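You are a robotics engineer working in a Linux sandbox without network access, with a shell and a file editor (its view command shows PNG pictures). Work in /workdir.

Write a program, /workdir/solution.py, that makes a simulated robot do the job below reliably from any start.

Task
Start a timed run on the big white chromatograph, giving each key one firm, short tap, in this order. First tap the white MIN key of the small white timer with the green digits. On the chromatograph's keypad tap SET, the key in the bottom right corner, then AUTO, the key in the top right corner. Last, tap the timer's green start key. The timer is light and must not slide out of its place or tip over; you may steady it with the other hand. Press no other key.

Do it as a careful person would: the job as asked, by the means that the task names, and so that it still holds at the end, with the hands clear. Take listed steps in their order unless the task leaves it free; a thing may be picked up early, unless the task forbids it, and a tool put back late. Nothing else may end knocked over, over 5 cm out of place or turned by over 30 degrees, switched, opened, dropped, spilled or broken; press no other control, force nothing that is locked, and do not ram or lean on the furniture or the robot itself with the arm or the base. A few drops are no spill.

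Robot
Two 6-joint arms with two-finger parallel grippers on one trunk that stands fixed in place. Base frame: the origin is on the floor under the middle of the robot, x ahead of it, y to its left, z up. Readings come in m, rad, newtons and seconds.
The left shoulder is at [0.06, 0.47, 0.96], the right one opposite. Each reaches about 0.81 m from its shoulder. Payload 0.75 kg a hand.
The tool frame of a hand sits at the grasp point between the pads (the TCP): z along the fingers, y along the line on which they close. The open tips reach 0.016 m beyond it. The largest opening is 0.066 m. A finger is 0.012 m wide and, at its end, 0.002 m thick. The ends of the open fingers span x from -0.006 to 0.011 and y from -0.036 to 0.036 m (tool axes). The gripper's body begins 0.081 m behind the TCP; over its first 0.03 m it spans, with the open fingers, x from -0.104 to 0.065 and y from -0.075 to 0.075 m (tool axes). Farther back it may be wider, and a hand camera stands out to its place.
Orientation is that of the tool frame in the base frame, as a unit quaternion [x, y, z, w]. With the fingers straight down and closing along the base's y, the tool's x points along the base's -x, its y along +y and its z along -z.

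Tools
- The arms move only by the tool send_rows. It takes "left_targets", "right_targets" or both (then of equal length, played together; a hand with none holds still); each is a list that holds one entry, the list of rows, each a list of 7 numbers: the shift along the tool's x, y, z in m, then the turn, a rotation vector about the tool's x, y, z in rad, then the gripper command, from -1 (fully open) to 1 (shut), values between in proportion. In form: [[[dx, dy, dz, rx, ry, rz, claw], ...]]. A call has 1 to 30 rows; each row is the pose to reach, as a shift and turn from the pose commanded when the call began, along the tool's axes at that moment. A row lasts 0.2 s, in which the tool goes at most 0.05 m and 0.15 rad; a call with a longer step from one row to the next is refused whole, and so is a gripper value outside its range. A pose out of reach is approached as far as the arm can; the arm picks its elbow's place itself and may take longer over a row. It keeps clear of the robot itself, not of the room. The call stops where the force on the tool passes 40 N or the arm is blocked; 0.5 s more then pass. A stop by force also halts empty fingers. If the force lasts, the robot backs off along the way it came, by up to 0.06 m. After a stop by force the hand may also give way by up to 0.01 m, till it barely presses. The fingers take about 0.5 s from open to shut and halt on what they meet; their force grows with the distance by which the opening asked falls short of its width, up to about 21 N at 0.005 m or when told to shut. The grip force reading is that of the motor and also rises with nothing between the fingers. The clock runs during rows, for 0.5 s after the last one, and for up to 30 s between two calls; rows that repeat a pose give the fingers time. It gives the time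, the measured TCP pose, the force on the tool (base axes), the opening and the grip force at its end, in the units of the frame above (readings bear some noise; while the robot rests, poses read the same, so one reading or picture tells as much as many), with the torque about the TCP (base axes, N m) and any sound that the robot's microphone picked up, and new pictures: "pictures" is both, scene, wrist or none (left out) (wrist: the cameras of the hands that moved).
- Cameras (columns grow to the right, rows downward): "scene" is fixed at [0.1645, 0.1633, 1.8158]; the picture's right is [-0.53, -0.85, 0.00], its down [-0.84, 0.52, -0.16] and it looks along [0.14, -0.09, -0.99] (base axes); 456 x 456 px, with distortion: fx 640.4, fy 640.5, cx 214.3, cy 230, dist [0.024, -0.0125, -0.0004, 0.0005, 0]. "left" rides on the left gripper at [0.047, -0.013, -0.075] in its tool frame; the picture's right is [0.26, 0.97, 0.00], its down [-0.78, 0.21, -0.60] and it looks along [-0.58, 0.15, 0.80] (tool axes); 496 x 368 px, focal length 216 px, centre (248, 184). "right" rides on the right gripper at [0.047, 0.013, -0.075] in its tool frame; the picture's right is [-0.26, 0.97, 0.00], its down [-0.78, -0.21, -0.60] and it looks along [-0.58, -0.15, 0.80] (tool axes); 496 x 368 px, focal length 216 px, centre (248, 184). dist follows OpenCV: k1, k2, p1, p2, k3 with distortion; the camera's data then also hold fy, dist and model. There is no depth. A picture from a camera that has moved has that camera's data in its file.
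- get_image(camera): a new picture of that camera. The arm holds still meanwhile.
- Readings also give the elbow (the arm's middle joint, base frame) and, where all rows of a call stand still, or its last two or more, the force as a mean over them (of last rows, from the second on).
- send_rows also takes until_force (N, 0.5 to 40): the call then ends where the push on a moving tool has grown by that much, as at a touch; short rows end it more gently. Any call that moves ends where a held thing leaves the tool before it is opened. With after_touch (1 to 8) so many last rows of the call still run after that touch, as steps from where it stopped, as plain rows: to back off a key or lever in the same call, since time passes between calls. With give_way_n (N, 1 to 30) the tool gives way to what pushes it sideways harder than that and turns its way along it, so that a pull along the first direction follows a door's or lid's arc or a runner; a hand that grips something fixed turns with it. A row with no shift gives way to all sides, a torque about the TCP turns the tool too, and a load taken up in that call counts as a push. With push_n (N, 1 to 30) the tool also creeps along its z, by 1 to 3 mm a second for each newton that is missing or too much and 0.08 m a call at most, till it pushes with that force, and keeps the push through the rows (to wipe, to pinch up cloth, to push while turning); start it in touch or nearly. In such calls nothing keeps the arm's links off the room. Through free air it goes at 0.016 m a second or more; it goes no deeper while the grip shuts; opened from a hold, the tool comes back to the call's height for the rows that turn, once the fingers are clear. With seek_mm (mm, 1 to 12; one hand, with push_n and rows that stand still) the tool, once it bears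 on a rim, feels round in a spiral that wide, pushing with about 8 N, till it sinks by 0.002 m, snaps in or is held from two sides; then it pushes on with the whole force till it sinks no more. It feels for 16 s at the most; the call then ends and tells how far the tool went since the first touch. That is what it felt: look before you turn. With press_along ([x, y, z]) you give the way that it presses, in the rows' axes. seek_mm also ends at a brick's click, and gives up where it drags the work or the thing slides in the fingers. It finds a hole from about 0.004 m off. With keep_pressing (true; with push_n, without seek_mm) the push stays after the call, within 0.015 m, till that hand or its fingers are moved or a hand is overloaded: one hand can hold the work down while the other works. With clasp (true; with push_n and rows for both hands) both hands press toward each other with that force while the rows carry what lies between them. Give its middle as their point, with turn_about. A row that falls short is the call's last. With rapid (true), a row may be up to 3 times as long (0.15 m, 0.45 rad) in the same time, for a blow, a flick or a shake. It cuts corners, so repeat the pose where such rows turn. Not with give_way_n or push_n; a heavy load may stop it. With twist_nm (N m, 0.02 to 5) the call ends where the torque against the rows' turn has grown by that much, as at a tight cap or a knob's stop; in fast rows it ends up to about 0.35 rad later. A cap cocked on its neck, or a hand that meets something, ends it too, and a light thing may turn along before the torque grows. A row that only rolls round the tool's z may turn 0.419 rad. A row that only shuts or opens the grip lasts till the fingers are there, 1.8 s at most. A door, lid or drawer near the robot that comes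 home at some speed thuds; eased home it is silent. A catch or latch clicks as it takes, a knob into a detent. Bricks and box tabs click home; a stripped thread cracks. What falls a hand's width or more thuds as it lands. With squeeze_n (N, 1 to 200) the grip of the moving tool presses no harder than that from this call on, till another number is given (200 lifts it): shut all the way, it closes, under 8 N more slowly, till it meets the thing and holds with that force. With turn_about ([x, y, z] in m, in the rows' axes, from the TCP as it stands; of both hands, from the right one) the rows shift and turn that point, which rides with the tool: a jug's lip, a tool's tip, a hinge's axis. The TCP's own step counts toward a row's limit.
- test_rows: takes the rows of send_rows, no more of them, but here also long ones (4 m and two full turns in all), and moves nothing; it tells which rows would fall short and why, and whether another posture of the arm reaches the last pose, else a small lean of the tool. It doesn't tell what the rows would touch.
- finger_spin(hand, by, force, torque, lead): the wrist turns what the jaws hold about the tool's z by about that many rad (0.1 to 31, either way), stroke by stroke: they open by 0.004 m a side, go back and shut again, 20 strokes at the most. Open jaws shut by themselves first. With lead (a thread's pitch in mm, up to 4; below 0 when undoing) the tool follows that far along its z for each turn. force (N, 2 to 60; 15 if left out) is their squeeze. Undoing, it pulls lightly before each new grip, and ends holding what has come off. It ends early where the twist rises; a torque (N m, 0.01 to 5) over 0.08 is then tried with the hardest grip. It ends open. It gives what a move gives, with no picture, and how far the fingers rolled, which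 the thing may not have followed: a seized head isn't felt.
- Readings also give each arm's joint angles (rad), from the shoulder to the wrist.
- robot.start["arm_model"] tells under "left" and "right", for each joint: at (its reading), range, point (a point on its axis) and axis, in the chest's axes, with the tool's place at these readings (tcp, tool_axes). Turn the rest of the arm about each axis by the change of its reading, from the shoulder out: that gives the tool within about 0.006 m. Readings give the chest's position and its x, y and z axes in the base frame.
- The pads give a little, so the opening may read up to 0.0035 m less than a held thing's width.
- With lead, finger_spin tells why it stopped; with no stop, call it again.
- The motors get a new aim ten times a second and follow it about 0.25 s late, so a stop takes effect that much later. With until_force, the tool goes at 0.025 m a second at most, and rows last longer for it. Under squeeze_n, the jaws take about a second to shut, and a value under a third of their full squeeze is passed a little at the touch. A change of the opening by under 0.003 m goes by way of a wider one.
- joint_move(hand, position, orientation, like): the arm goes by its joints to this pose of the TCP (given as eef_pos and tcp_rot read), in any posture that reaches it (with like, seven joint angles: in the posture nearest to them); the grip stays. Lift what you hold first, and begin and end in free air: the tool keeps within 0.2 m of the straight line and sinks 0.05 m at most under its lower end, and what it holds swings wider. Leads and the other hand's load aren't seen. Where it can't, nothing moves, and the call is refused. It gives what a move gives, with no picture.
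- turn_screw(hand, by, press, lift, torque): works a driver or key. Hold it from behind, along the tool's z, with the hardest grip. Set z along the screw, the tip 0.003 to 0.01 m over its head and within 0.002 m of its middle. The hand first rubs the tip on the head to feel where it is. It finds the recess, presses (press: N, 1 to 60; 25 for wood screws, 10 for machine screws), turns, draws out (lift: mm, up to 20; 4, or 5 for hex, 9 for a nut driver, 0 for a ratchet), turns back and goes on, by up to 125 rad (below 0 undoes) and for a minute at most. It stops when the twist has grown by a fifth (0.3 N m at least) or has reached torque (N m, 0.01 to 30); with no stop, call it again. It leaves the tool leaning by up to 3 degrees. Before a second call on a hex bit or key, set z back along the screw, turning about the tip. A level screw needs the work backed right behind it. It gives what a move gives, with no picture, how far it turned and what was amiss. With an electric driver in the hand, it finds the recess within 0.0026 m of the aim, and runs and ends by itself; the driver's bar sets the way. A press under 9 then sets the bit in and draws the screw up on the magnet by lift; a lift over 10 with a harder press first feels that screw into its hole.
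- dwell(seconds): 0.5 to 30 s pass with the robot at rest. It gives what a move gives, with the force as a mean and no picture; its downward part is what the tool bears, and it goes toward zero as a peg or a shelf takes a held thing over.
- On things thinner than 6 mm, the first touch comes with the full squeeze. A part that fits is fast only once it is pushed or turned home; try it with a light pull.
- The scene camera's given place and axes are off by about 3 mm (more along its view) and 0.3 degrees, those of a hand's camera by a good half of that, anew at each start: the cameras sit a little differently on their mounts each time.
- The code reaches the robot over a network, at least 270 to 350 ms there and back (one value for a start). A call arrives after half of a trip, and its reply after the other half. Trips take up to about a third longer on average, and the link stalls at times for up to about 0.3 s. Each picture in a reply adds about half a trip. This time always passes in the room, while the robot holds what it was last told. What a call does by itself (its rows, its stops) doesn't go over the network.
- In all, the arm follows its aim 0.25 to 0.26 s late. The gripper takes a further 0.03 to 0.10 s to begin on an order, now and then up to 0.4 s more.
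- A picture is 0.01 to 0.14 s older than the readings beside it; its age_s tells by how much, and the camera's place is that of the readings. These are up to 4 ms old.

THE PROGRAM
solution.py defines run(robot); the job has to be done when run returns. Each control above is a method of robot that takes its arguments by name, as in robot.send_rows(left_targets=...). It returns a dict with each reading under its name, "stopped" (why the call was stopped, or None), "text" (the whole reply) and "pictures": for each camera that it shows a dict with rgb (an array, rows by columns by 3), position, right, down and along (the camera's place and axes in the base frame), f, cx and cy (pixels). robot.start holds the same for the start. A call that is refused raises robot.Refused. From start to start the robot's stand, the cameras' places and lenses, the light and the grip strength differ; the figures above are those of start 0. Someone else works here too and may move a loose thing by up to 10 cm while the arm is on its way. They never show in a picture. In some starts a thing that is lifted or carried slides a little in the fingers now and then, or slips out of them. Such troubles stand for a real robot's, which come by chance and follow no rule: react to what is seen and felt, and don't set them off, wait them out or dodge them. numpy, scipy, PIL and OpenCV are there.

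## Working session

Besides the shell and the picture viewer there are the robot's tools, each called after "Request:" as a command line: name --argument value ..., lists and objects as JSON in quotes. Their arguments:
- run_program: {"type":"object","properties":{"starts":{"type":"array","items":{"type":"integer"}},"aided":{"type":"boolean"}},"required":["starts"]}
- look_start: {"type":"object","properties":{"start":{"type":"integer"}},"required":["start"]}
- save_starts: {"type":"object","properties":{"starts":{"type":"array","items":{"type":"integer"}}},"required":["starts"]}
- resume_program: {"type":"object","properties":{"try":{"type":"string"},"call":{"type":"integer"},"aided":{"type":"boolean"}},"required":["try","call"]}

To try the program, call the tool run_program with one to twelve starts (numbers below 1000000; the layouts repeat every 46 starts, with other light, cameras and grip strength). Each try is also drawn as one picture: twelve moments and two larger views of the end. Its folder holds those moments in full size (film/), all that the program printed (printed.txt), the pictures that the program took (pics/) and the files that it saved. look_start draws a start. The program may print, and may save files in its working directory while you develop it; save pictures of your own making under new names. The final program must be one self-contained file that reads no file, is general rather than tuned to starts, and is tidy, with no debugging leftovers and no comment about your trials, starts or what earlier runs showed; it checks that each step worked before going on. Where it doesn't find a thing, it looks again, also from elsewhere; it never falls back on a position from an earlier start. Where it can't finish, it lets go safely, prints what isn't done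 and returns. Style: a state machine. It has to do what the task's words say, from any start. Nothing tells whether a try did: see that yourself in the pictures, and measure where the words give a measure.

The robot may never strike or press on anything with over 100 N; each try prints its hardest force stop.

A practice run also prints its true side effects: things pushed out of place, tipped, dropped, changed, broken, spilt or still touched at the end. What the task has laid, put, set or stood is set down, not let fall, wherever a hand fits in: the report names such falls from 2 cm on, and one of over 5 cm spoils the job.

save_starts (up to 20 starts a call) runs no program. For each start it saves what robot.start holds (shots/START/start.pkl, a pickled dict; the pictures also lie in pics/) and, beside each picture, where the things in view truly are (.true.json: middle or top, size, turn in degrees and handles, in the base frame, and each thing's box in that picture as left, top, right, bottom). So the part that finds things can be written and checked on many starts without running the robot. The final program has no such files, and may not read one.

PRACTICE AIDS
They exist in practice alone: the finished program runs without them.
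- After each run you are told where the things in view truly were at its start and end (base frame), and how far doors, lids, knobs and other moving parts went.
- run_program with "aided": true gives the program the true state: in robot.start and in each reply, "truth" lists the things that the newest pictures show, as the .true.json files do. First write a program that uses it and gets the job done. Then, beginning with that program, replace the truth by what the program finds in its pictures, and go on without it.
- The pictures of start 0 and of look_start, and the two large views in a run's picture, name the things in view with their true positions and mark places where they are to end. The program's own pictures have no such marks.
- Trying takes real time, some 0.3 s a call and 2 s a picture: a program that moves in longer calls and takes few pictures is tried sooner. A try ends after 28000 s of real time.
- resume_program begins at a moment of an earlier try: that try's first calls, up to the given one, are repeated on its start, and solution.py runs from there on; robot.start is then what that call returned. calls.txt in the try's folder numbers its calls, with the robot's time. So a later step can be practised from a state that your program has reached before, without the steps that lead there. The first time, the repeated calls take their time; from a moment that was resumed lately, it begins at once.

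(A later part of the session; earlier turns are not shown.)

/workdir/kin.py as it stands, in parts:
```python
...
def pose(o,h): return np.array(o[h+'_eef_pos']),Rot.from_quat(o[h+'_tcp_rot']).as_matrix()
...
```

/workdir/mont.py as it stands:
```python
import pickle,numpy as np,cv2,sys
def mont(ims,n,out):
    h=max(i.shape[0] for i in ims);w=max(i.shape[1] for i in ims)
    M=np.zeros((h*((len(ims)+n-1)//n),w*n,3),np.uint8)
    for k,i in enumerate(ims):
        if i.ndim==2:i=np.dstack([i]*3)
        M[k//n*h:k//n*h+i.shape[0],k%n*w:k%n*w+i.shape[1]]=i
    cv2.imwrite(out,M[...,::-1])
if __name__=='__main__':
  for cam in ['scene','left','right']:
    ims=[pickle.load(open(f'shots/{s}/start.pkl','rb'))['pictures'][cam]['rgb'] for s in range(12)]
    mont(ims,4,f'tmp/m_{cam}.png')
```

View /workdir/tmp/a.png

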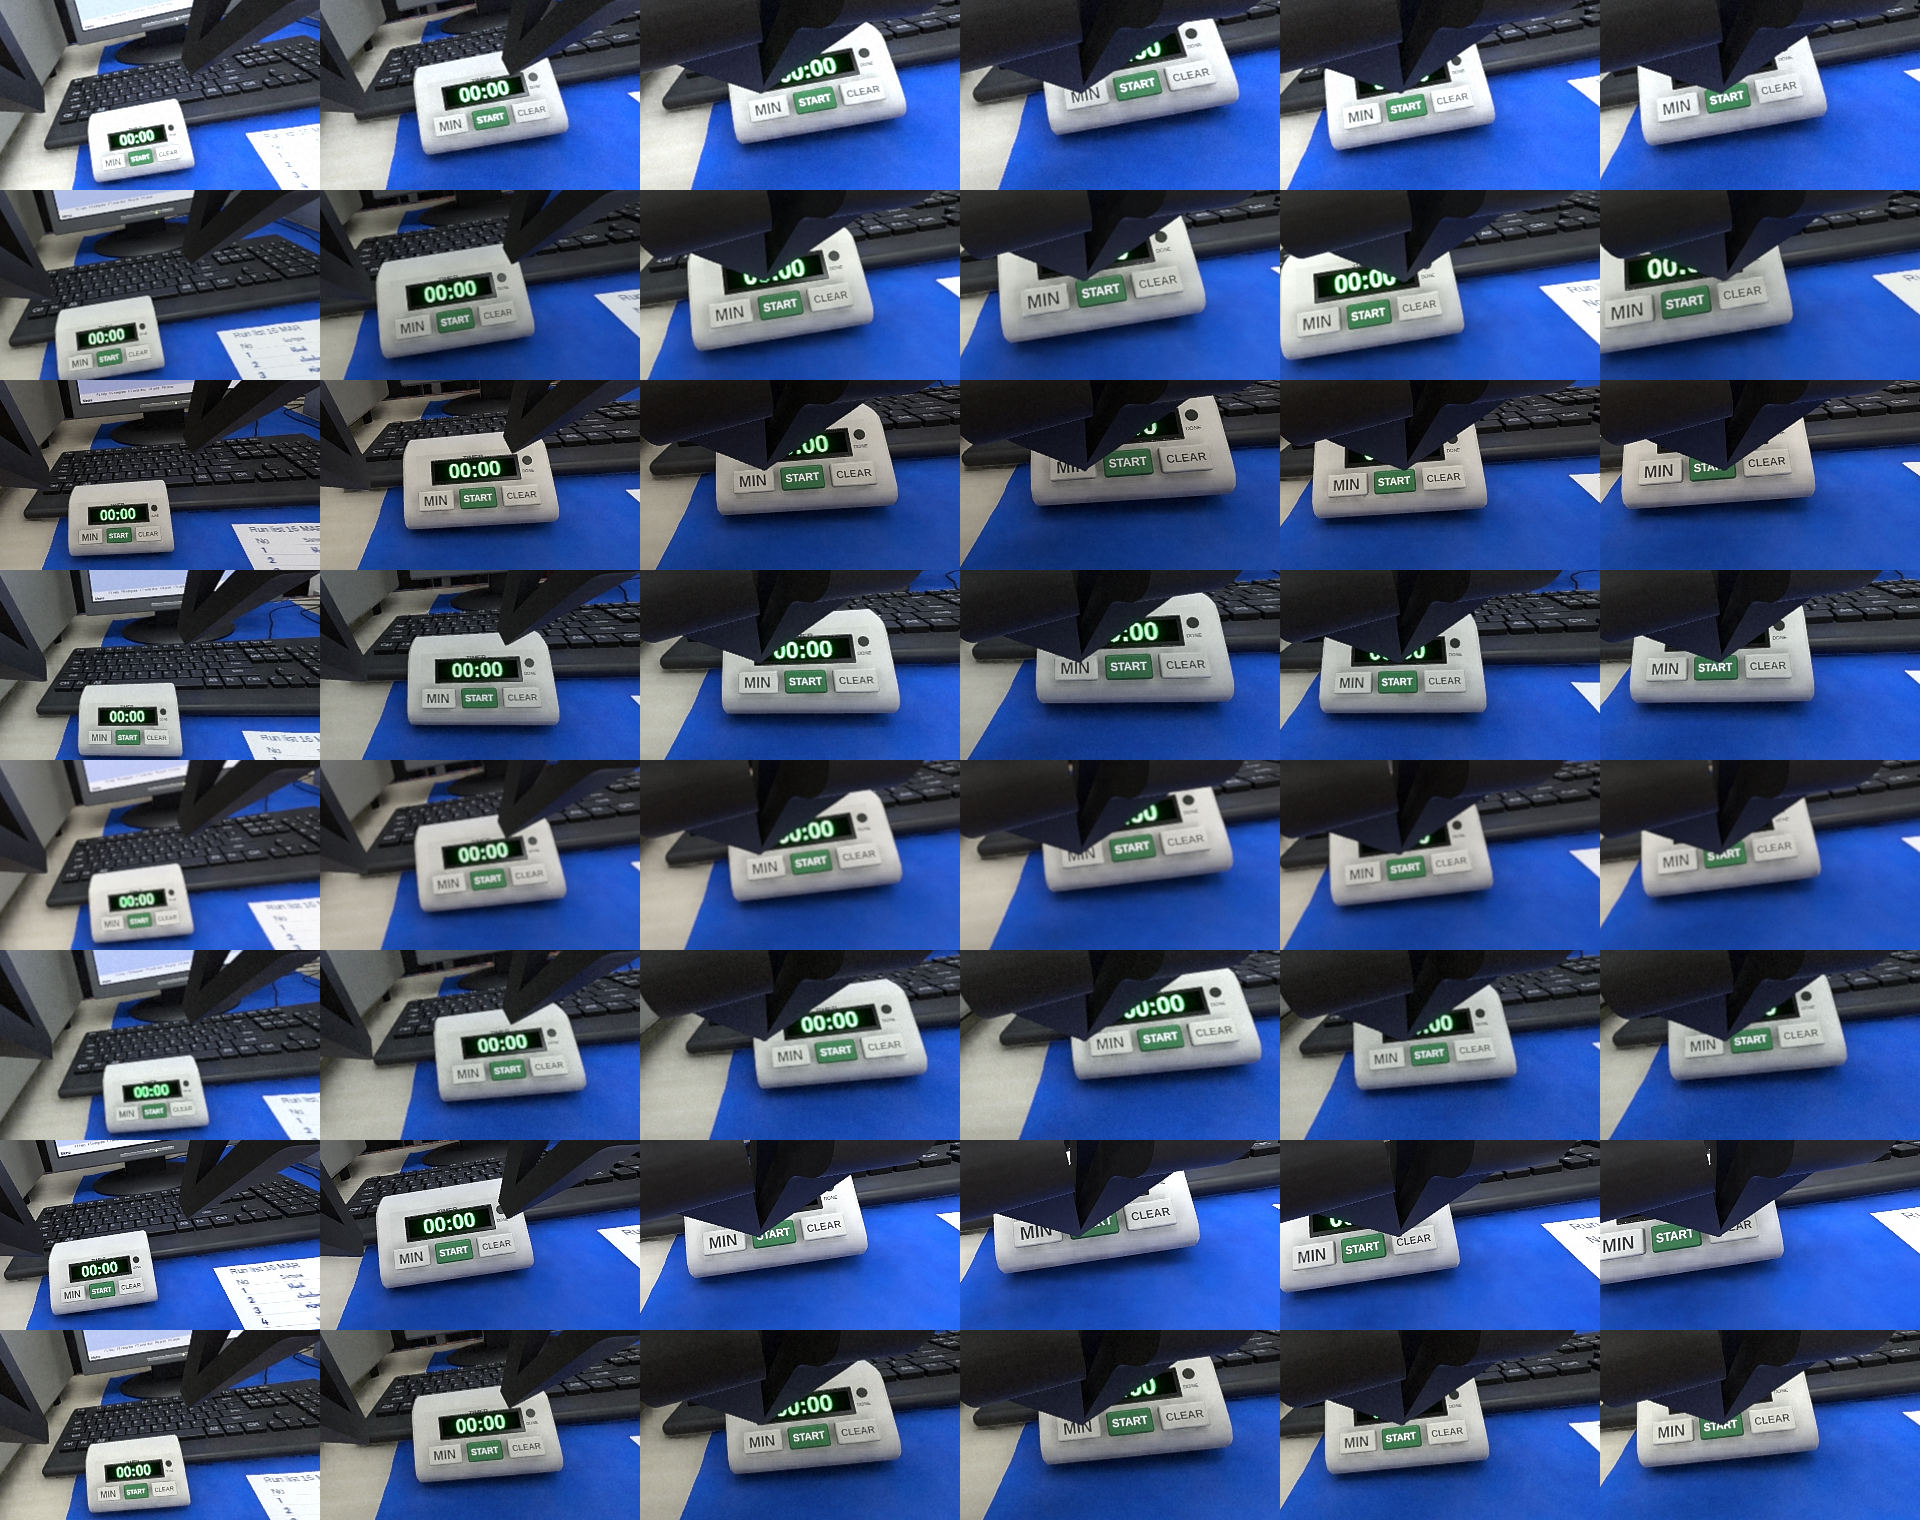

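```bash
cd /workdir; cat > part_vision.py <<'E'
import cv2
import numpy as np
from scipy.ndimage import map_coordinates
from scipy.optimize import least_squares, minimize
from scipy.spatial.transform import Rotation

MM = 0.001
MIRROR = np.array([1, -1, 1])
FINGER_EDGES = MM * np.array([[[11.34, 9.40, 1.52], [8.10, 3.60, 16.52]],
                              [[8.10, 0.00, 16.52], [-1.20, 0.00, 16.54]],
                              [[-1.20, 0.00, 16.54], [-6.67, 1.50, 1.54]]])
def turn(v): return Rotation.from_rotvec(v).as_matrix()
def sample(im,px): return map_coordinates(im,[px[...,1],px[...,0]],order=1,mode='nearest')
class View:
    def __init__(s,p,shift=np.zeros(3)):
        s.rgb=np.ascontiguousarray(p['rgb']);s.axes=Rotation.from_matrix(np.c_[p['right'],p['down'],p['along']]).as_matrix()
        s.position=np.array(p['position'])+s.axes@shift;s.f=p['f'];s.c=np.array([p['cx'],p['cy']])-.5
    def project(s,P):
        q=(P-s.position)@s.axes;return q[...,:2]/q[...,2:]*s.f+s.c
def mount(view,p,R,opening):
    share=np.linspace(.2,.8,7)[:,None,None];a,b=FINGER_EDGES[:,0],FINGER_EDGES[:,1]
    P=(a+share*(b-a)).reshape(-1,3)+[0,opening/2,0];T=np.tile(b-a,(7,1))*.1
    P=np.r_[P,P*MIRROR]@R.T+p;T=np.r_[T,-T*MIRROR]@R.T
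    t=view.project(P+T)-view.project(P);n=np.c_[-t[:,1],t[:,0]];n/=np.linalg.norm(n,axis=1)[:,None]
    g=cv2.GaussianBlur(view.rgb.max(2).astype(np.float32),(0,0),.7)+10
    G=MM*np.mgrid[-6:7,-6:7,-8:9].reshape(3,-1).T
    px=view.project(P-(G@view.axes.T)[:,None])
    d=G[np.argmax(np.tanh(np.log(sample(g,px+2*n)/sample(g,px-2*n))).sum(1))]
    ts=np.arange(-3,3.01,.1)
    px=view.project(P-view.axes@d);q=px[:,None]+n[:,None]*ts[:,None]
    e=sample(g,q+.7*n[:,None])-sample(g,q-.7*n[:,None]);ok=e.max(1)>8
    e=np.maximum(e-.5*e.max(1)[:,None],0)+1e-9
    E=px+n*(e@ts/e.sum(1))[:,None]
    r=least_squares(lambda d:np.r_[((view.project(P-view.axes@d*MM)-E)*n).sum(1)[ok]/.2,d/2],d/MM,loss='soft_l1')
    return r.x*MM,ok.mean(),np.median(abs(r.fun))*.2
E
cat > g2.py <<'E'
import pickle
from part_vision import *
from kin import pose
from mont import mont
np.set_printoptions(precision=2,suppress=True,linewidth=200)
D={}
for s in [0,2,3,5,7,8,9,10]:
    L=pickle.load(open(f'runs/007_start{s}/log.pkl','rb'))
    for h,ids in (('right',(0,1,2)),('left',(0,10))):
        out=[]
        for i in ids:
            o=L[i][2];d,ok,e=mount(View(o['pictures'][h]),*pose(o,h),0.066)
            v=View(o['pictures'][h],d);p,R=pose(o,h)
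            out.append(f'{R.T@(v.position-p)*1000} {ok:.1f}')
        D[s,h]=d
        print(s,h[0],*out)
# knuckle fit
V=[]
for s in [0,2,3,5,7,8,9,10]:
    L=pickle.load(open(f'runs/007_start{s}/log.pkl','rb'))
    g=np.max([l[2]['pictures']['left']['rgb'].max(2) for l in L[11:]],0)
    o=L[15][2];V.append((View(o['pictures']['left'],D[s,'left']),*pose(o,'left'),cv2.GaussianBlur(g,(0,0),1)))
def parts(x):
    a=np.arange(12)*np.pi/6
    k=np.array([[x[0]+x[2]*np.cos(t),y,x[1]+x[2]*np.sin(t)] for t in a for y in x[3:5]])
    w=np.array([[8.1,3.6,16.5],[8.1,0,16.5],[-1.2,0,16.5],[21,0,-43],[21,26.6,-43],[-23,6,-43],[-23,26.6,-43]])
    return [k*MM,w*MM]
def mask(v,p,R,x):
    m=np.zeros((368,496),np.uint8)
    for P in parts(x):
        for Q in (P,P*MIRROR): cv2.fillConvexPoly(m,cv2.convexHull((v.project(Q@R.T+p)*16).clip(-1e5,1e5).round().astype(np.int32)),255,cv2.LINE_AA,4)
    return m
def cost(x): return sum(np.abs(mask(v,p,R,x)[120:240]/255-(g[120:240]<1.7*np.median(g[170:230,150:330])+10)).mean() for v,p,R,g in V)
r=minimize(cost,[22,-45,8,2,22],method='Nelder-Mead',options=dict(maxfev=600));print(r.x,r.fun)
ims=[]
for v,p,R,g in V[:4]:
    im=v.rgb.copy();im[cv2.Canny(mask(v,p,R,r.x),50,100)>0]=(255,0,0);ims.append(im)
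mont(ims,4,'tmp/a.png')
# timer rectification
ims=[]
for s,row,px in ((5,3,[(439,699),(480,699),(522,698)]),(3,2,[(436,501),(477,498),(522,495)]),(10,7,[(445,1455),(485,1451),(526,1448)])):
    L=pickle.load(open(f'runs/007_start{s}/log.pkl','rb'));o=L[2][2];v=View(o['pictures']['right'],D[s,'right'])
    px=np.array([495,367])-(np.array(px)-[320,190*row]+[130,140])
    R0=np.array([[0,-1,0],[-.6,0,-.8],[.8,0,-.6]]).T;P=np.array([[-30,0,0],[0,0,0],[30,0,0]])*MM
    r=least_squares(lambda x:np.r_[(v.project(P@(turn(x[3:])@R0).T+x[:3])-px).ravel(),x[3:]*10],[.5,-.05,.74,0,0,0]).x
    U=np.mgrid[-50:30:.2,-64:64:.2];Q=np.stack([U[1],U[0],0*U[0]],-1)*MM
    ims.append(cv2.remap(v.rgb,v.project(Q@(turn(r[3:])@R0).T+r[:3]).astype(np.float32),None,cv2.INTER_CUBIC))
mont(ims,3,'tmp/b.png')
a=cv2.imread('tmp/a.png');b=cv2.imread('tmp/b.png');cv2.imwrite('tmp/a.png',np.r_[b,a[:,:1920]])
E
python3 g2.py
```

```text
0 r [ 46.23  11.94 -72.62] 1.0 [ 46.35  11.9  -73.07] 0.9 [ 46.43  11.89 -72.84] 0.8
0 l [ 48.52 -13.97 -77.28] 1.0 [ 48.51 -13.61 -77.34] 1.0
2 r [ 48.15  13.79 -75.02] 1.0 [ 49.63  13.16 -77.49] 0.6 [ 51.29  15.75 -78.74] 0.7
2 l [ 48.47 -11.92 -72.4 ] 1.0 [ 48.4  -11.8  -72.55] 1.0
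3 r [ 48.14  13.65 -74.22] 1.0 [ 51.13  12.51 -81.97] 0.6 [ 45.43  10.92 -68.65] 0.8
3 l [ 44.59 -12.51 -73.86] 1.0 [ 44.38 -12.71 -73.68] 1.0
5 r [ 48.8   11.53 -77.05] 1.0 [ 51.29  10.31 -83.31] 0.7 [ 48.9   11.54 -76.98] 0.8
5 l [ 47.67 -12.21 -74.88] 1.0 [ 47.91 -12.4  -75.04] 0.9
7 r [ 47.9   11.67 -77.49] 1.0 [ 49.57  11.27 -77.55] 0.6 [ 47.96  11.4  -77.58] 0.8
7 l [ 46.5  -10.08 -72.72] 1.0 [ 46.51 -10.11 -72.95] 1.0
8 r [ 48.68  14.31 -76.29] 1.0 [ 43.91  16.19 -65.91] 0.8 [ 48.62  14.23 -76.51] 1.0
8 l [ 47.29 -12.81 -76.74] 1.0 [ 47.35 -12.81 -76.76] 1.0
9 r [ 46.04  10.3  -75.09] 1.0 [ 47.82   9.87 -73.41] 0.7 [ 50.37  14.71 -85.8 ] 0.8
9 l [ 48.82 -11.09 -75.77] 1.0 [ 48.83 -11.02 -75.92] 1.0
10 r [ 47.17  12.52 -76.72] 1.0 [ 49.03  12.22 -76.66] 0.8 [ 47.19  12.28 -76.9 ] 0.8
10 l [ 44.71 -11.43 -75.24] 1.0 [ 44.81 -11.31 -75.54] 0.8
[ 19.86 -49.86   7.89   1.84  25.1 ] 0.1955655044275775
```

View /workdir/tmp/a.png

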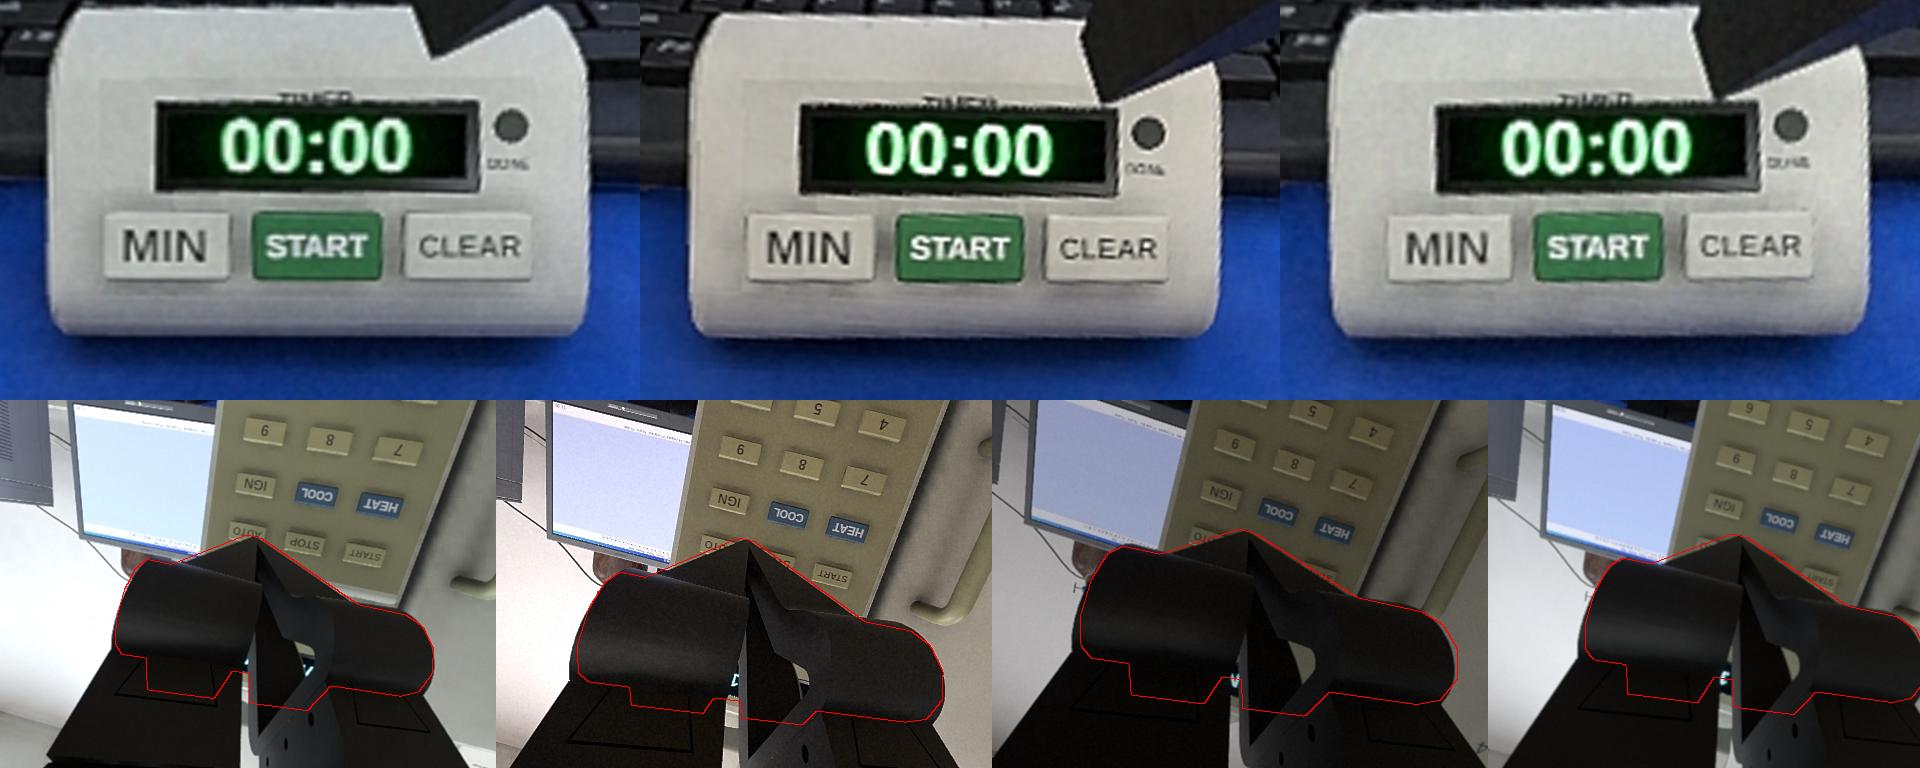

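```bash
cd /workdir; cat > part_vision.py <<'E'
"""Start a timed run: tap MIN on the timer, SET and AUTO on the chromatograph, then the timer's START.

The joint readings place a fingertip only to a centimetre or two, so every tap is aimed with the
hand's own camera: the camera's seat is measured from the fingers in its picture, and the key's
place from the printed labels around it. The key's click tells that a tap took.
"""
from collections import namedtuple
from itertools import product

import cv2
import numpy as np
from scipy.ndimage import map_coordinates
from scipy.optimize import least_squares, minimize
from scipy.spatial.transform import Rotation

MM = 0.001
DEG = np.pi / 180
UP = np.array([0.0, 0.0, 1.0])
MIRROR = np.array([1, -1, 1])

# One shut finger in tool axes: the edges that outline its end, and convex parts that cover it.
FINGER_EDGES = MM * np.array([[[11.34, 9.40, 1.52], [8.10, 3.60, 16.52]],
                              [[8.10, 0.00, 16.52], [-1.20, 0.00, 16.54]],
                              [[-1.20, 0.00, 16.54], [-6.67, 1.50, 1.54]]])
FINGER_PARTS = [
    MM * np.array([[8, 0, 16.5], [8, 3.6, 16.5], [-1.5, 0, 16.5], *product((21, -23), (0, 27), (-43,))]),
    MM * np.array([[20 + 8 * np.cos(a), y, -50 + 8 * np.sin(a)]
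                   for a in np.arange(0, 360, 30) * DEG for y in (1, 26.5)]),
    MM * np.array(list(product((22, -23), (-3, 29), (-50, -80))))]


class Trouble(Exception):
    """The present step cannot go on as it is."""


# ---------------------------------------------------------------- geometry

def turn(vector):
    return Rotation.from_rotvec(vector).as_matrix()


def turn_vector(matrix):
    return Rotation.from_matrix(matrix).as_rotvec()


def unit(vector):
    return vector / np.linalg.norm(vector, axis=-1, keepdims=True)


def sample(image, pixels):
    return map_coordinates(image, [pixels[..., 1], pixels[..., 0]], order=1, mode="nearest")


class Pose(namedtuple("Pose", "at axes")):
    """A frame: its origin, and its axes as columns."""

    def place(self, points):
        return np.asarray(points) @ self.axes.T + self.at

    def local(self, points):
        return (points - self.at) @ self.axes

    def moved(self, shift=(0, 0, 0), by=(0, 0, 0), about=None):
        about = self.at if about is None else about
        rotation = turn(by)
        return Pose(about + rotation @ (self.at - about) + shift, rotation @ self.axes)


# ---------------------------------------------------------------- what the two front panels look like

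class Face:
    """A drawing of a front panel, in mm. Its frame has x to the right, y down and z into the keys."""

    SCALE = 4  # pixels to a mm

    def __init__(self, name, box, tone, slope, hues):
        self.name, self.box, self.hues = name, box, hues
        self.level_axes = turn([0, slope, 0]) @ np.array([[0, 0, 1], [-1, 0, 0], [0, -1, 0]])
        self.drawing = np.full(((box[3] - box[1]) * self.SCALE, (box[2] - box[0]) * self.SCALE), tone, np.float32)
        self.keys = {}
        self.marks = []

    def window(self, x, y, width, height):
        left, right, top, bottom = (round(v * self.SCALE) for v in (
            x - width / 2 - self.box[0], x + width / 2 - self.box[0],
            y - height / 2 - self.box[1], y + height / 2 - self.box[1]))
        return self.drawing[top:bottom, left:right]

    def stamp(self, ink, x, y, width, height, tone):
        left, top, columns, rows = cv2.boundingRect(ink)
        window = self.window(x, y, round(2 * width) / 2, round(2 * height) / 2)
        cover = cv2.resize(ink[top:top + rows, left:left + columns], window.shape[::-1], interpolation=cv2.INTER_AREA)
        window += (tone - window) * cover / 255

    def add_key(self, label, x, y, size, tone, label_size, label_tone, mark_size):
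        self.window(x, y, *size)[:] = tone
        self.stamp(lettering(label), x, y, *label_size, label_tone)
        self.keys[label] = MM * np.array([x, y, 0])
        self.marks.append((x, y, *mark_size))

    def upright(self, at, heading):
        return Pose(at, turn(UP * heading) @ self.level_axes)


def lettering(text):
    return cv2.putText(np.zeros((160, 100 * len(text) + 40), np.uint8), text, (20, 120),
                       cv2.FONT_HERSHEY_SIMPLEX, 4, 255, 14)


def draw_timer():
    """The origin is the green key."""
    face = Face("timer", (-48, -34, 48, 12), 0.9, 37 * DEG, (45, 90))
    face.window(0, -20, 64, 18)[:] = 0.08
    face.stamp(lettering("00:00"), 0, -20, 37.5, 11, 0.9)
    face.stamp(cv2.circle(np.zeros((64, 64), np.uint8), (32, 32), 30, 255, -1), 38.5, -24, 7, 7, 0.3)
    face.marks += [(-31, -20, 12, 24), (29, -20, 10, 24), (38.5, -24, 11, 11)]
    face.add_key("MIN", -30, 0, (25, 13), 0.9, (17, 6.5), 0.2, (22, 10))
    face.add_key("START", 0, 0, (25.5, 13.5), 0.4, (20.5, 5), 1.0, (29, 17))
    face.add_key("CLEAR", 30, 0, (25, 13), 0.9, (20, 4.5), 0.2, (22, 10))
    return face


def draw_keypad():
    """The origin is the right one of the two blue keys."""
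    face = Face("keypad", (-70, -54, 70, 162), 0.45, 0.0, (90, 125))
    rows = ("START STOP AUTO", "HEAT COOL IGN", "7 8 9", "4 5 6", "1 2 3", "OFF 0 SET")
    for row, labels in enumerate(rows):
        for column, label in enumerate(labels.split()):
            size = (16.5, 7) if label == "IGN" else {1: (5, 7), 3: (19, 7), 4: (22.5, 6), 5: (22.5, 5)}[len(label)]
            tone, label_tone = (0.3, 0.8) if label in ("HEAT", "COOL") else (0.5, 0.2)
            face.add_key(label, 46 * (column - 1), 36 * (row - 1), (28, 14), tone, size, label_tone,
                         (14 if len(label) == 1 else 25, 10))
    return face


TIMER = draw_timer()
KEYPAD = draw_keypad()


# ---------------------------------------------------------------- seeing

class View:
    """A picture with its camera. `clear` is 0 where fingers cover it."""

    def __init__(self, picture, pose=None):
        self.rgb = np.ascontiguousarray(picture["rgb"], np.uint8)
        self.grey = cv2.cvtColor(self.rgb.astype(np.float32) / 255, cv2.COLOR_RGB2GRAY)
        self.clear = np.ones_like(self.grey)
        axes = turn(turn_vector(np.column_stack([picture[k] for k in ("right", "down", "along")])))
        self.pose = pose or Pose(np.array(picture["position"]), axes)
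        self.focal = np.array([picture["f"], picture.get("fy", picture["f"])])
        self.centre = np.array([picture["cx"], picture["cy"]]) - 0.5
        self.k1, self.k2 = picture.get("dist", (0, 0))[:2]

    def spread(self, flat):
        squared = np.minimum((flat ** 2).sum(-1, keepdims=True), 1)
        return 1 + self.k1 * squared + self.k2 * squared ** 2

    def project(self, points):
        seen = self.pose.local(points)
        flat = seen[..., :2] / np.maximum(seen[..., 2:], MM)
        return flat * self.spread(flat) * self.focal + self.centre

    def ray(self, pixel):
        flat = (pixel - self.centre) / self.focal
        return self.pose.axes @ np.append(flat / self.spread(flat), 1)

    def hide_fingers(self, tool, opening):
        for part, side in product(FINGER_PARTS, (1, MIRROR)):
            outline = self.project(tool.place((part + [0, opening / 2, 0]) * side))
            cv2.fillConvexPoly(self.clear, cv2.convexHull(outline.round().astype(np.int32)), 0)
        self.clear = cv2.erode(self.clear, np.ones((5, 5), np.uint8))

    def flatten(self, pose, x, y, width, height):
        """A part of a face as seen from straight ahead, at the drawings' scale, and where that is in sight."""
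        xs, ys = (middle + (np.arange(round(size * Face.SCALE)) + 0.5) / Face.SCALE - size / 2
                  for middle, size in ((x, width), (y, height)))
        points = MM * np.stack(np.broadcast_arrays(xs, ys[:, None], 0), -1)
        pixels = self.project(pose.place(points)).astype(np.float32)
        return (cv2.remap(self.grey, pixels, None, cv2.INTER_CUBIC, borderMode=cv2.BORDER_REPLICATE),
                cv2.remap(self.clear, pixels, None, cv2.INTER_NEAREST))


def likeness(a, b, weight):
    """Weighted correlation along the last axis."""
    weight = weight / (weight.sum(-1, keepdims=True) + 1e-9)
    a, b = (v - (v * weight).sum(-1, keepdims=True) for v in (a, b))
    return (a * b * weight).sum(-1) / np.sqrt((a * a * weight).sum(-1) * (b * b * weight).sum(-1) + 1e-9)


def match_mark(face, view, pose, mark, reach):
    """How like the drawing the picture is, for each shift of one mark by up to `reach` mm."""
    x, y, width, height = mark
    image, clear = view.flatten(pose, x, y, width + 2 * reach, height + 2 * reach)
    pixel = np.linalg.norm(pose.place(MM * np.array([x, y, 0])) - view.pose.at) / view.focal[0] / MM
    drawn = cv2.GaussianBlur(face.window(*mark).copy(), (0, 0), 0.8 * pixel * Face.SCALE)
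    drawn -= drawn.mean()
    image = (image - image.mean()) * clear
    ones = np.ones_like(drawn)
    area, si, sii, sd, sdd, sid = (cv2.matchTemplate(a, b, cv2.TM_CCORR) for a, b in (
        (clear, ones), (image, ones), (image ** 2, ones), (clear, drawn), (clear, drawn ** 2), (image, drawn)))
    area = np.maximum(area, 1)
    detail = np.maximum(sdd - sd * sd / area, 0)
    score = (sid - si * sd / area) / np.sqrt((np.maximum(sii - si * si / area, 0) + 1e-5 * area) * detail + 1e-9)
    return score * ((detail > 0.45 * (drawn ** 2).sum()) & (area > 0.45 * drawn.size))


def peak(score, row, column, radius):
    """The best score near a cell, and its place (column, row) to a part of a cell."""
    top, left = max(row - radius, 1), max(column - radius, 1)
    near = score[top:min(row + radius + 1, len(score) - 1), left:min(column + radius + 1, len(score) - 1)]
    row, column = np.add(np.unravel_index(near.argmax(), near.shape), (top, left))
    fine = [np.clip((after - before) / max(2 * (2 * middle - before - after), 1e-6), -0.5, 0.5)
            for before, middle, after in (score[row, column - 1:column + 2], score[row - 1:row + 2, column])]
    return score[row, column], np.array([column, row]) + fine


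Fix = namedtuple("Fix", "pose marks score")


def track(face, view, guess, reach, sway):
    """Fit a face's pose to its marks, from a guess good to `reach` mm and `sway` rad. None if they don't fit."""
    pose = guess
    for reach in (reach, 4, 2):
        scores = [match_mark(face, view, pose, mark, reach) for mark in face.marks]
        slack = min(reach, 3) * Face.SCALE
        votes = sum(cv2.dilate(np.maximum(s, 0) ** 4, np.ones((slack + 1, slack + 1), np.uint8)) for s in scores)
        cell = np.unravel_index(cv2.GaussianBlur(votes, (0, 0), 3).argmax(), votes.shape)
        peaks = [peak(s, *cell, slack) for s in scores]
        score = np.array([p[0] for p in peaks])
        good = score > 0.55
        if good.sum() < 2:
            return None
        points = MM * np.array([(x, y, 0) for x, y, _, _ in face.marks])[good]
        shifts = MM * np.array([(*(p[1] / Face.SCALE - reach), 0) for p in peaks])[good]
        seen = view.project(pose.place(points + shifts))
        middle = guess.place(points.mean(0))
        noise = 0.1 + 0.12 * MM * view.focal[0] / np.linalg.norm(middle - view.pose.at)

        def posed(x):
            return guess.moved(x[:3] * MM, x[3:] * DEG, middle)

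        def misfit(x):
            off = (view.project(posed(x).place(points)) - seen).ravel() / noise
            return np.concatenate([off / (1 + (off / 2) ** 2) ** 0.25, x[:3] / 30, x[3:] * DEG / sway])

        pose = posed(least_squares(misfit, np.zeros(6)).x)
    fitting = np.linalg.norm(view.project(pose.place(points)) - seen, axis=1) < 5 * noise
    DBG[:] = [score, good, shifts]
    if fitting.sum() < max(2, 0.6 * (score != 0).sum()):
        return None
    return Fix(pose, fitting.sum(), score[good][fitting].mean())
DBG=[]

def camera_seat(view, bright, tool, opening):
    """Where the hand's camera sits in tool axes, from the outline of the open fingers in the image `bright`.

    None unless every edge of both fingers stands out from what lies behind it.
    """
    begin, end = FINGER_EDGES[:, None, 0], FINGER_EDGES[:, None, 1]
    points = begin + np.linspace(0.2, 0.8, 7)[:, None] * (end - begin) + [0, opening / 2, 0]
    step = 0.1 * (end - begin)
    ahead = tool.place(np.concatenate([points + step, (points - step) * MIRROR]).reshape(-1, 3))
    points = tool.place(np.concatenate([points, points * MIRROR]).reshape(-1, 3))
    outward = unit(view.project(ahead) - view.project(points))[:, ::-1] * [-1, 1]
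    image = cv2.GaussianBlur(bright.astype(np.float32), (0, 0), 0.7) + 10

    shifts = MM * np.mgrid[-6:7, -6:7, -9:10].reshape(3, -1).T @ view.pose.axes.T
    pixels = view.project(points - shifts[:, None])
    contrast = np.log(sample(image, pixels + 2 * outward) / sample(image, pixels - 2 * outward))
    shift = shifts[np.tanh(contrast).sum(1).argmax()]

    pixels = view.project(points - shift)
    offsets = np.arange(-3, 3.01, 0.1)
    across = pixels + outward * offsets[:, None, None]
    rise = sample(image, across + 0.7 * outward) - sample(image, across - 0.7 * outward)
    sharp = rise.max(0) > 8
    weight = np.maximum(rise - rise.max(0) / 2, 0) + 1e-9
    edge = pixels + outward * (offsets @ weight / weight.sum(0))[:, None]

    def misfit(x):
        return ((view.project(points - x * MM) - edge) * outward).sum(1)

    x = least_squares(lambda x: np.append(misfit(x)[sharp] / 0.2, x / 3), shift / MM, loss="soft_l1").x
    fitting = (sharp & (np.abs(misfit(x)) < 0.6)).reshape(6, -1)
    if fitting.mean() < 0.8 or fitting.mean(1).min() < 0.4:
        return None
    return tool.local(view.pose.at + x * MM)
E
cat > t1.py <<'E'
import pickle,time,sys
from part_vision import *
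import part_vision as pv
from kin import pose
np.set_printoptions(precision=1,suppress=True,linewidth=200)
acc={}
for s in [0,2,3,5,7,8,9,10]:
    L=pickle.load(open(f'runs/007_start{s}/log.pkl','rb'));T={t['name']:t for t in L[0][2]['truth']}
    for h,face,name,ids in (('right',TIMER,'timer start key',range(1,8)),('left',KEYPAD,'cool key on the white chromatograph',range(10,19))):
        o=L[0][2];v=View(o['pictures'][h]);tool=Pose(*pose(o,h))
        seat=camera_seat(v,v.rgb.max(2),tool,.066);A=tool.axes.T@v.pose.axes;nom=tool.local(v.pose.at)
        true=face.upright(np.array(T[name]['handles'][0]),0);g=true
        for i in ids:
            o=L[i][2];v=View(o['pictures'][h]);R=v.pose.axes@A.T;tool=Pose(v.pose.at-R@nom,R)
            v=View(o['pictures'][h],Pose(tool.place(seat),v.pose.axes));v.hide_fingers(tool,o[h+'_opening'])
            t=time.time();f=track(face,v,g,40 if i==ids[0] else 20,(5 if i==ids[0] else 1)*DEG)
            if not f: print(s,i,'FAIL',pv.DBG[0]);continue
            g=f.pose;tip=tool.place([0,0,.016])
            sc,good,sh=pv.DBG
            for k,d in zip(np.nonzero(good)[0],sh): acc.setdefault((face.name,int(k)),[]).append([*d[:2]*1000,sc[k]])
            if s in(2,9): print(s,i,f.marks,(sc!=0).sum(),'%.2f'%f.score,'true-read',(true.place(g.local(tip))-tip)*1000,turn_vector(true.axes@g.axes.T)/DEG,'vs eef',(tool.at-pose(o,h)[0])*1000)
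np.set_printoptions(precision=2)
for k in sorted(acc): print(k,len(acc[k]),np.mean(acc[k],0),np.std(acc[k],0))
E
python3 t1.py
```

```text
2 1 6 6 0.90 true-read [ -4.7 -18.6 -13.3] [ 0.4 -4.  -5.1] vs eef [-0.   0.2  0.3]
2 2 6 6 0.89 true-read [  5.  -18.8  -5.6] [ 0.5 -3.7 -5.1] vs eef [-0.1  0.2  0.2]
2 3 6 6 0.88 true-read [  7.8 -18.9  -3.4] [ 0.5 -3.5 -5.1] vs eef [-0.2  0.1 -0. ]
2 4 5 5 0.84 true-read [  9.1 -18.5  -2.2] [ 0.3 -3.8 -5.3] vs eef [ 0.   0.3 -0. ]
2 5 5 5 0.89 true-read [  8.  -18.6  -5.3] [-0.  -3.9 -5.4] vs eef [-0.1 -0.   0.3]
2 6 4 4 0.84 true-read [  8.  -18.6  -3. ] [ 0.1 -4.2 -5.8] vs eef [ 0.   0.1 -0. ]
2 7 3 4 0.78 true-read [  9.8 -18.6  -2. ] [-0.2 -4.3 -5.9] vs eef [-0.2  0.2  0.3]
2 10 13 14 0.78 true-read [ 2.1  7.3 -2.9] [-1.2  1.8  1.8] vs eef [-0.4 -0.1 -1.2]
2 11 3 3 0.83 true-read [2.9 9.7 0.3] [-0.9  1.8  2.5] vs eef [-0.2 -0.1 -1.2]
2 12 3 3 0.84 true-read [ 3.3  9.4 -0.2] [-1.   1.8  2.9] vs eef [-0.3 -0.1 -1.1]
2 13 3 3 0.84 true-read [ 3.4  9.4 -0.6] [-1.   1.8  3. ] vs eef [-0.1 -0.  -1.3]
2 14 2 3 0.81 true-read [3.1 9.2 0.4] [-0.9  1.8  3. ] vs eef [-0.4 -0.1 -1.1]
2 15 9 9 0.81 true-read [ 2.1  6.3 -3. ] [-1.3  1.6  1.8] vs eef [-0.3 -0.1 -1.3]
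2 16 9 9 0.83 true-read [ 1.9  7.1 -2.9] [-1.5  1.6  1.3] vs eef [-0.4 -0.2 -1.1]
2 17 8 8 0.85 true-read [ 2.   6.8 -2.4] [-1.6  1.6  1.3] vs eef [-0.2  0.1 -1.4]
2 18 10 11 0.82 true-read [ 1.8  6.6 -3.1] [-1.3  1.6  1.6] vs eef [-0.1 -0.1 -1.2]
9 1 6 6 0.80 true-read [ -7.4 -10.6 -14.6] [ 1.1 -2.4 -4. ] vs eef [0.  0.1 0.3]
9 2 5 6 0.81 true-read [  1.6 -13.4  -9.1] [ 1.3 -2.1 -4.1] vs eef [0.  0.  0.2]
9 3 3 3 0.69 true-read [  3.5 -14.2  -7.6] [ 1.3 -2.1 -4.2] vs eef [-0.2  0.2  0.5]
9 4 2 2 0.75 true-read [  4.7 -14.2  -6.3] [ 1.3 -2.1 -4.2] vs eef [-0.2  0.1  0.1]
9 5 4 5 0.86 true-read [  0.3 -16.3  -6.5] [ 1.5 -2.4 -1.7] vs eef [-0.3  0.2  0. ]
9 6 4 4 0.76 true-read [  4.4 -15.7  -7.1] [ 2.4 -3.  -3.1] vs eef [0.  0.3 0.2]
9 7 2 3 0.70 true-read [  7.8 -14.4  -6.7] [ 1.9 -3.  -2.8] vs eef [-0.3 -0.1  0.3]
9 10 14 15 0.83 true-read [-8.2  5.7 -7.4] [-0.9  3.1  1. ] vs eef [-0.1  0.3 -1.1]
9 11 3 3 0.86 true-read [-4.8 15.6 -4.7] [-0.   3.1  2.1] vs eef [-0.6 -0.  -0.9]
9 12 2 3 0.84 true-read [-4.7 15.7 -5.3] [-0.2  3.1  2.1] vs eef [ 0.1  0.3 -1.1]
9 13 FAIL [0.  0.  0.  0.  0.  0.  0.  0.  0.  0.  0.  0.  0.  0.  0.  0.9 0.4 0.8]
9 14 FAIL [0.  0.  0.  0.  0.  0.  0.  0.  0.  0.  0.  0.  0.  0.  0.  0.9 0.4 0.8]
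9 15 10 10 0.85 true-read [-7.9  3.9 -7.1] [-1.3  2.6  0.8] vs eef [-0.1  0.2 -1.1]
9 16 9 9 0.86 true-read [-7.6  4.5 -6.6] [-1.5  2.6  0.6] vs eef [-0.1  0.4 -1. ]
9 17 6 8 0.87 true-read [-6.   4.6 -5.9] [-1.7  3.7  1.1] vs eef [-0.1  0.4 -0.8]
9 18 10 11 0.85 true-read [-7.5  3.5 -6.8] [-1.3  2.7  0.7] vs eef [-0.3  0.2 -0.8]
('keypad', 0) 37 [-0.09  0.1   0.88] [0.05 0.1  0.07]
('keypad', 1) 23 [0.07 0.04 0.89] [0.06 0.07 0.05]
('keypad', 2) 23 [-0.08 -0.02  0.89] [0.06 0.18 0.08]
('keypad', 3) 40 [ 0.1  -0.03  0.91] [0.32 0.28 0.05]
('keypad', 4) 40 [ 0.16 -0.08  0.95] [0.2  0.29 0.04]
('keypad', 5) 39 [ 0.13 -0.04  0.9 ] [0.05 0.05 0.04]
('keypad', 6) 39 [-0.24 -0.04  0.9 ] [0.26 0.15 0.06]
('keypad', 7) 38 [-0.06  0.01  0.89] [0.15 0.19 0.07]
('keypad', 8) 34 [-0.02 -0.07  0.9 ] [0.33 0.15 0.06]
('keypad', 9) 21 [0.18 0.05 0.86] [0.12 0.16 0.05]
('keypad', 10) 16 [-0.11  0.    0.86] [0.07 0.13 0.07]
('keypad', 11) 12 [ 0.03 -0.08  0.88] [0.06 0.29 0.07]
('keypad', 12) 11 [-1.14 -0.03  0.76] [0.28 0.57 0.1 ]
('keypad', 13) 4 [-0.02 -0.07  0.84] [0.02 0.02 0.08]
('keypad', 14) 2 [-0.05  0.06  0.85] [0.   0.02 0.09]
('keypad', 15) 30 [0.05 0.01 0.87] [0.09 0.06 0.04]
('keypad', 16) 24 [-0.05 -0.07  0.92] [0.1  0.06 0.03]
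('keypad', 17) 29 [0.02 0.04 0.91] [0.05 0.06 0.04]
('timer', 0) 33 [0.08 0.29 0.96] [0.23 0.56 0.05]
('timer', 1) 45 [0.07 0.11 0.96] [0.15 0.19 0.03]
('timer', 2) 43 [ 0.08 -0.    0.97] [0.08 0.1  0.02]
('timer', 3) 54 [-0.07 -0.08  0.79] [0.07 0.1  0.07]
('timer', 4) 55 [0.02 0.09 0.68] [0.12 0.19 0.04]
('timer', 5) 55 [-0.1  -0.16  0.81] [0.17 0.17 0.08]
```

```bash
cd /workdir; cat > v.py <<'E'
import pickle,numpy as np,cv2
from mont import mont
from part_vision import *
ims=[]
L=pickle.load(open(f'runs/007_start9/log.pkl','rb'))
for i in (12,13):
    im=L[i][2]['pictures']['left']['rgb'][::-1,::-1]
    ims.append(np.ascontiguousarray(im[130:330,:400]))
ims.append((TIMER.drawing*255).astype(np.uint8));ims.append((KEYPAD.drawing[-260:,50:-50]*255).astype(np.uint8))
mont(ims,4,'tmp/a.png')
E
python3 v.py
```

```text
(no output)
```

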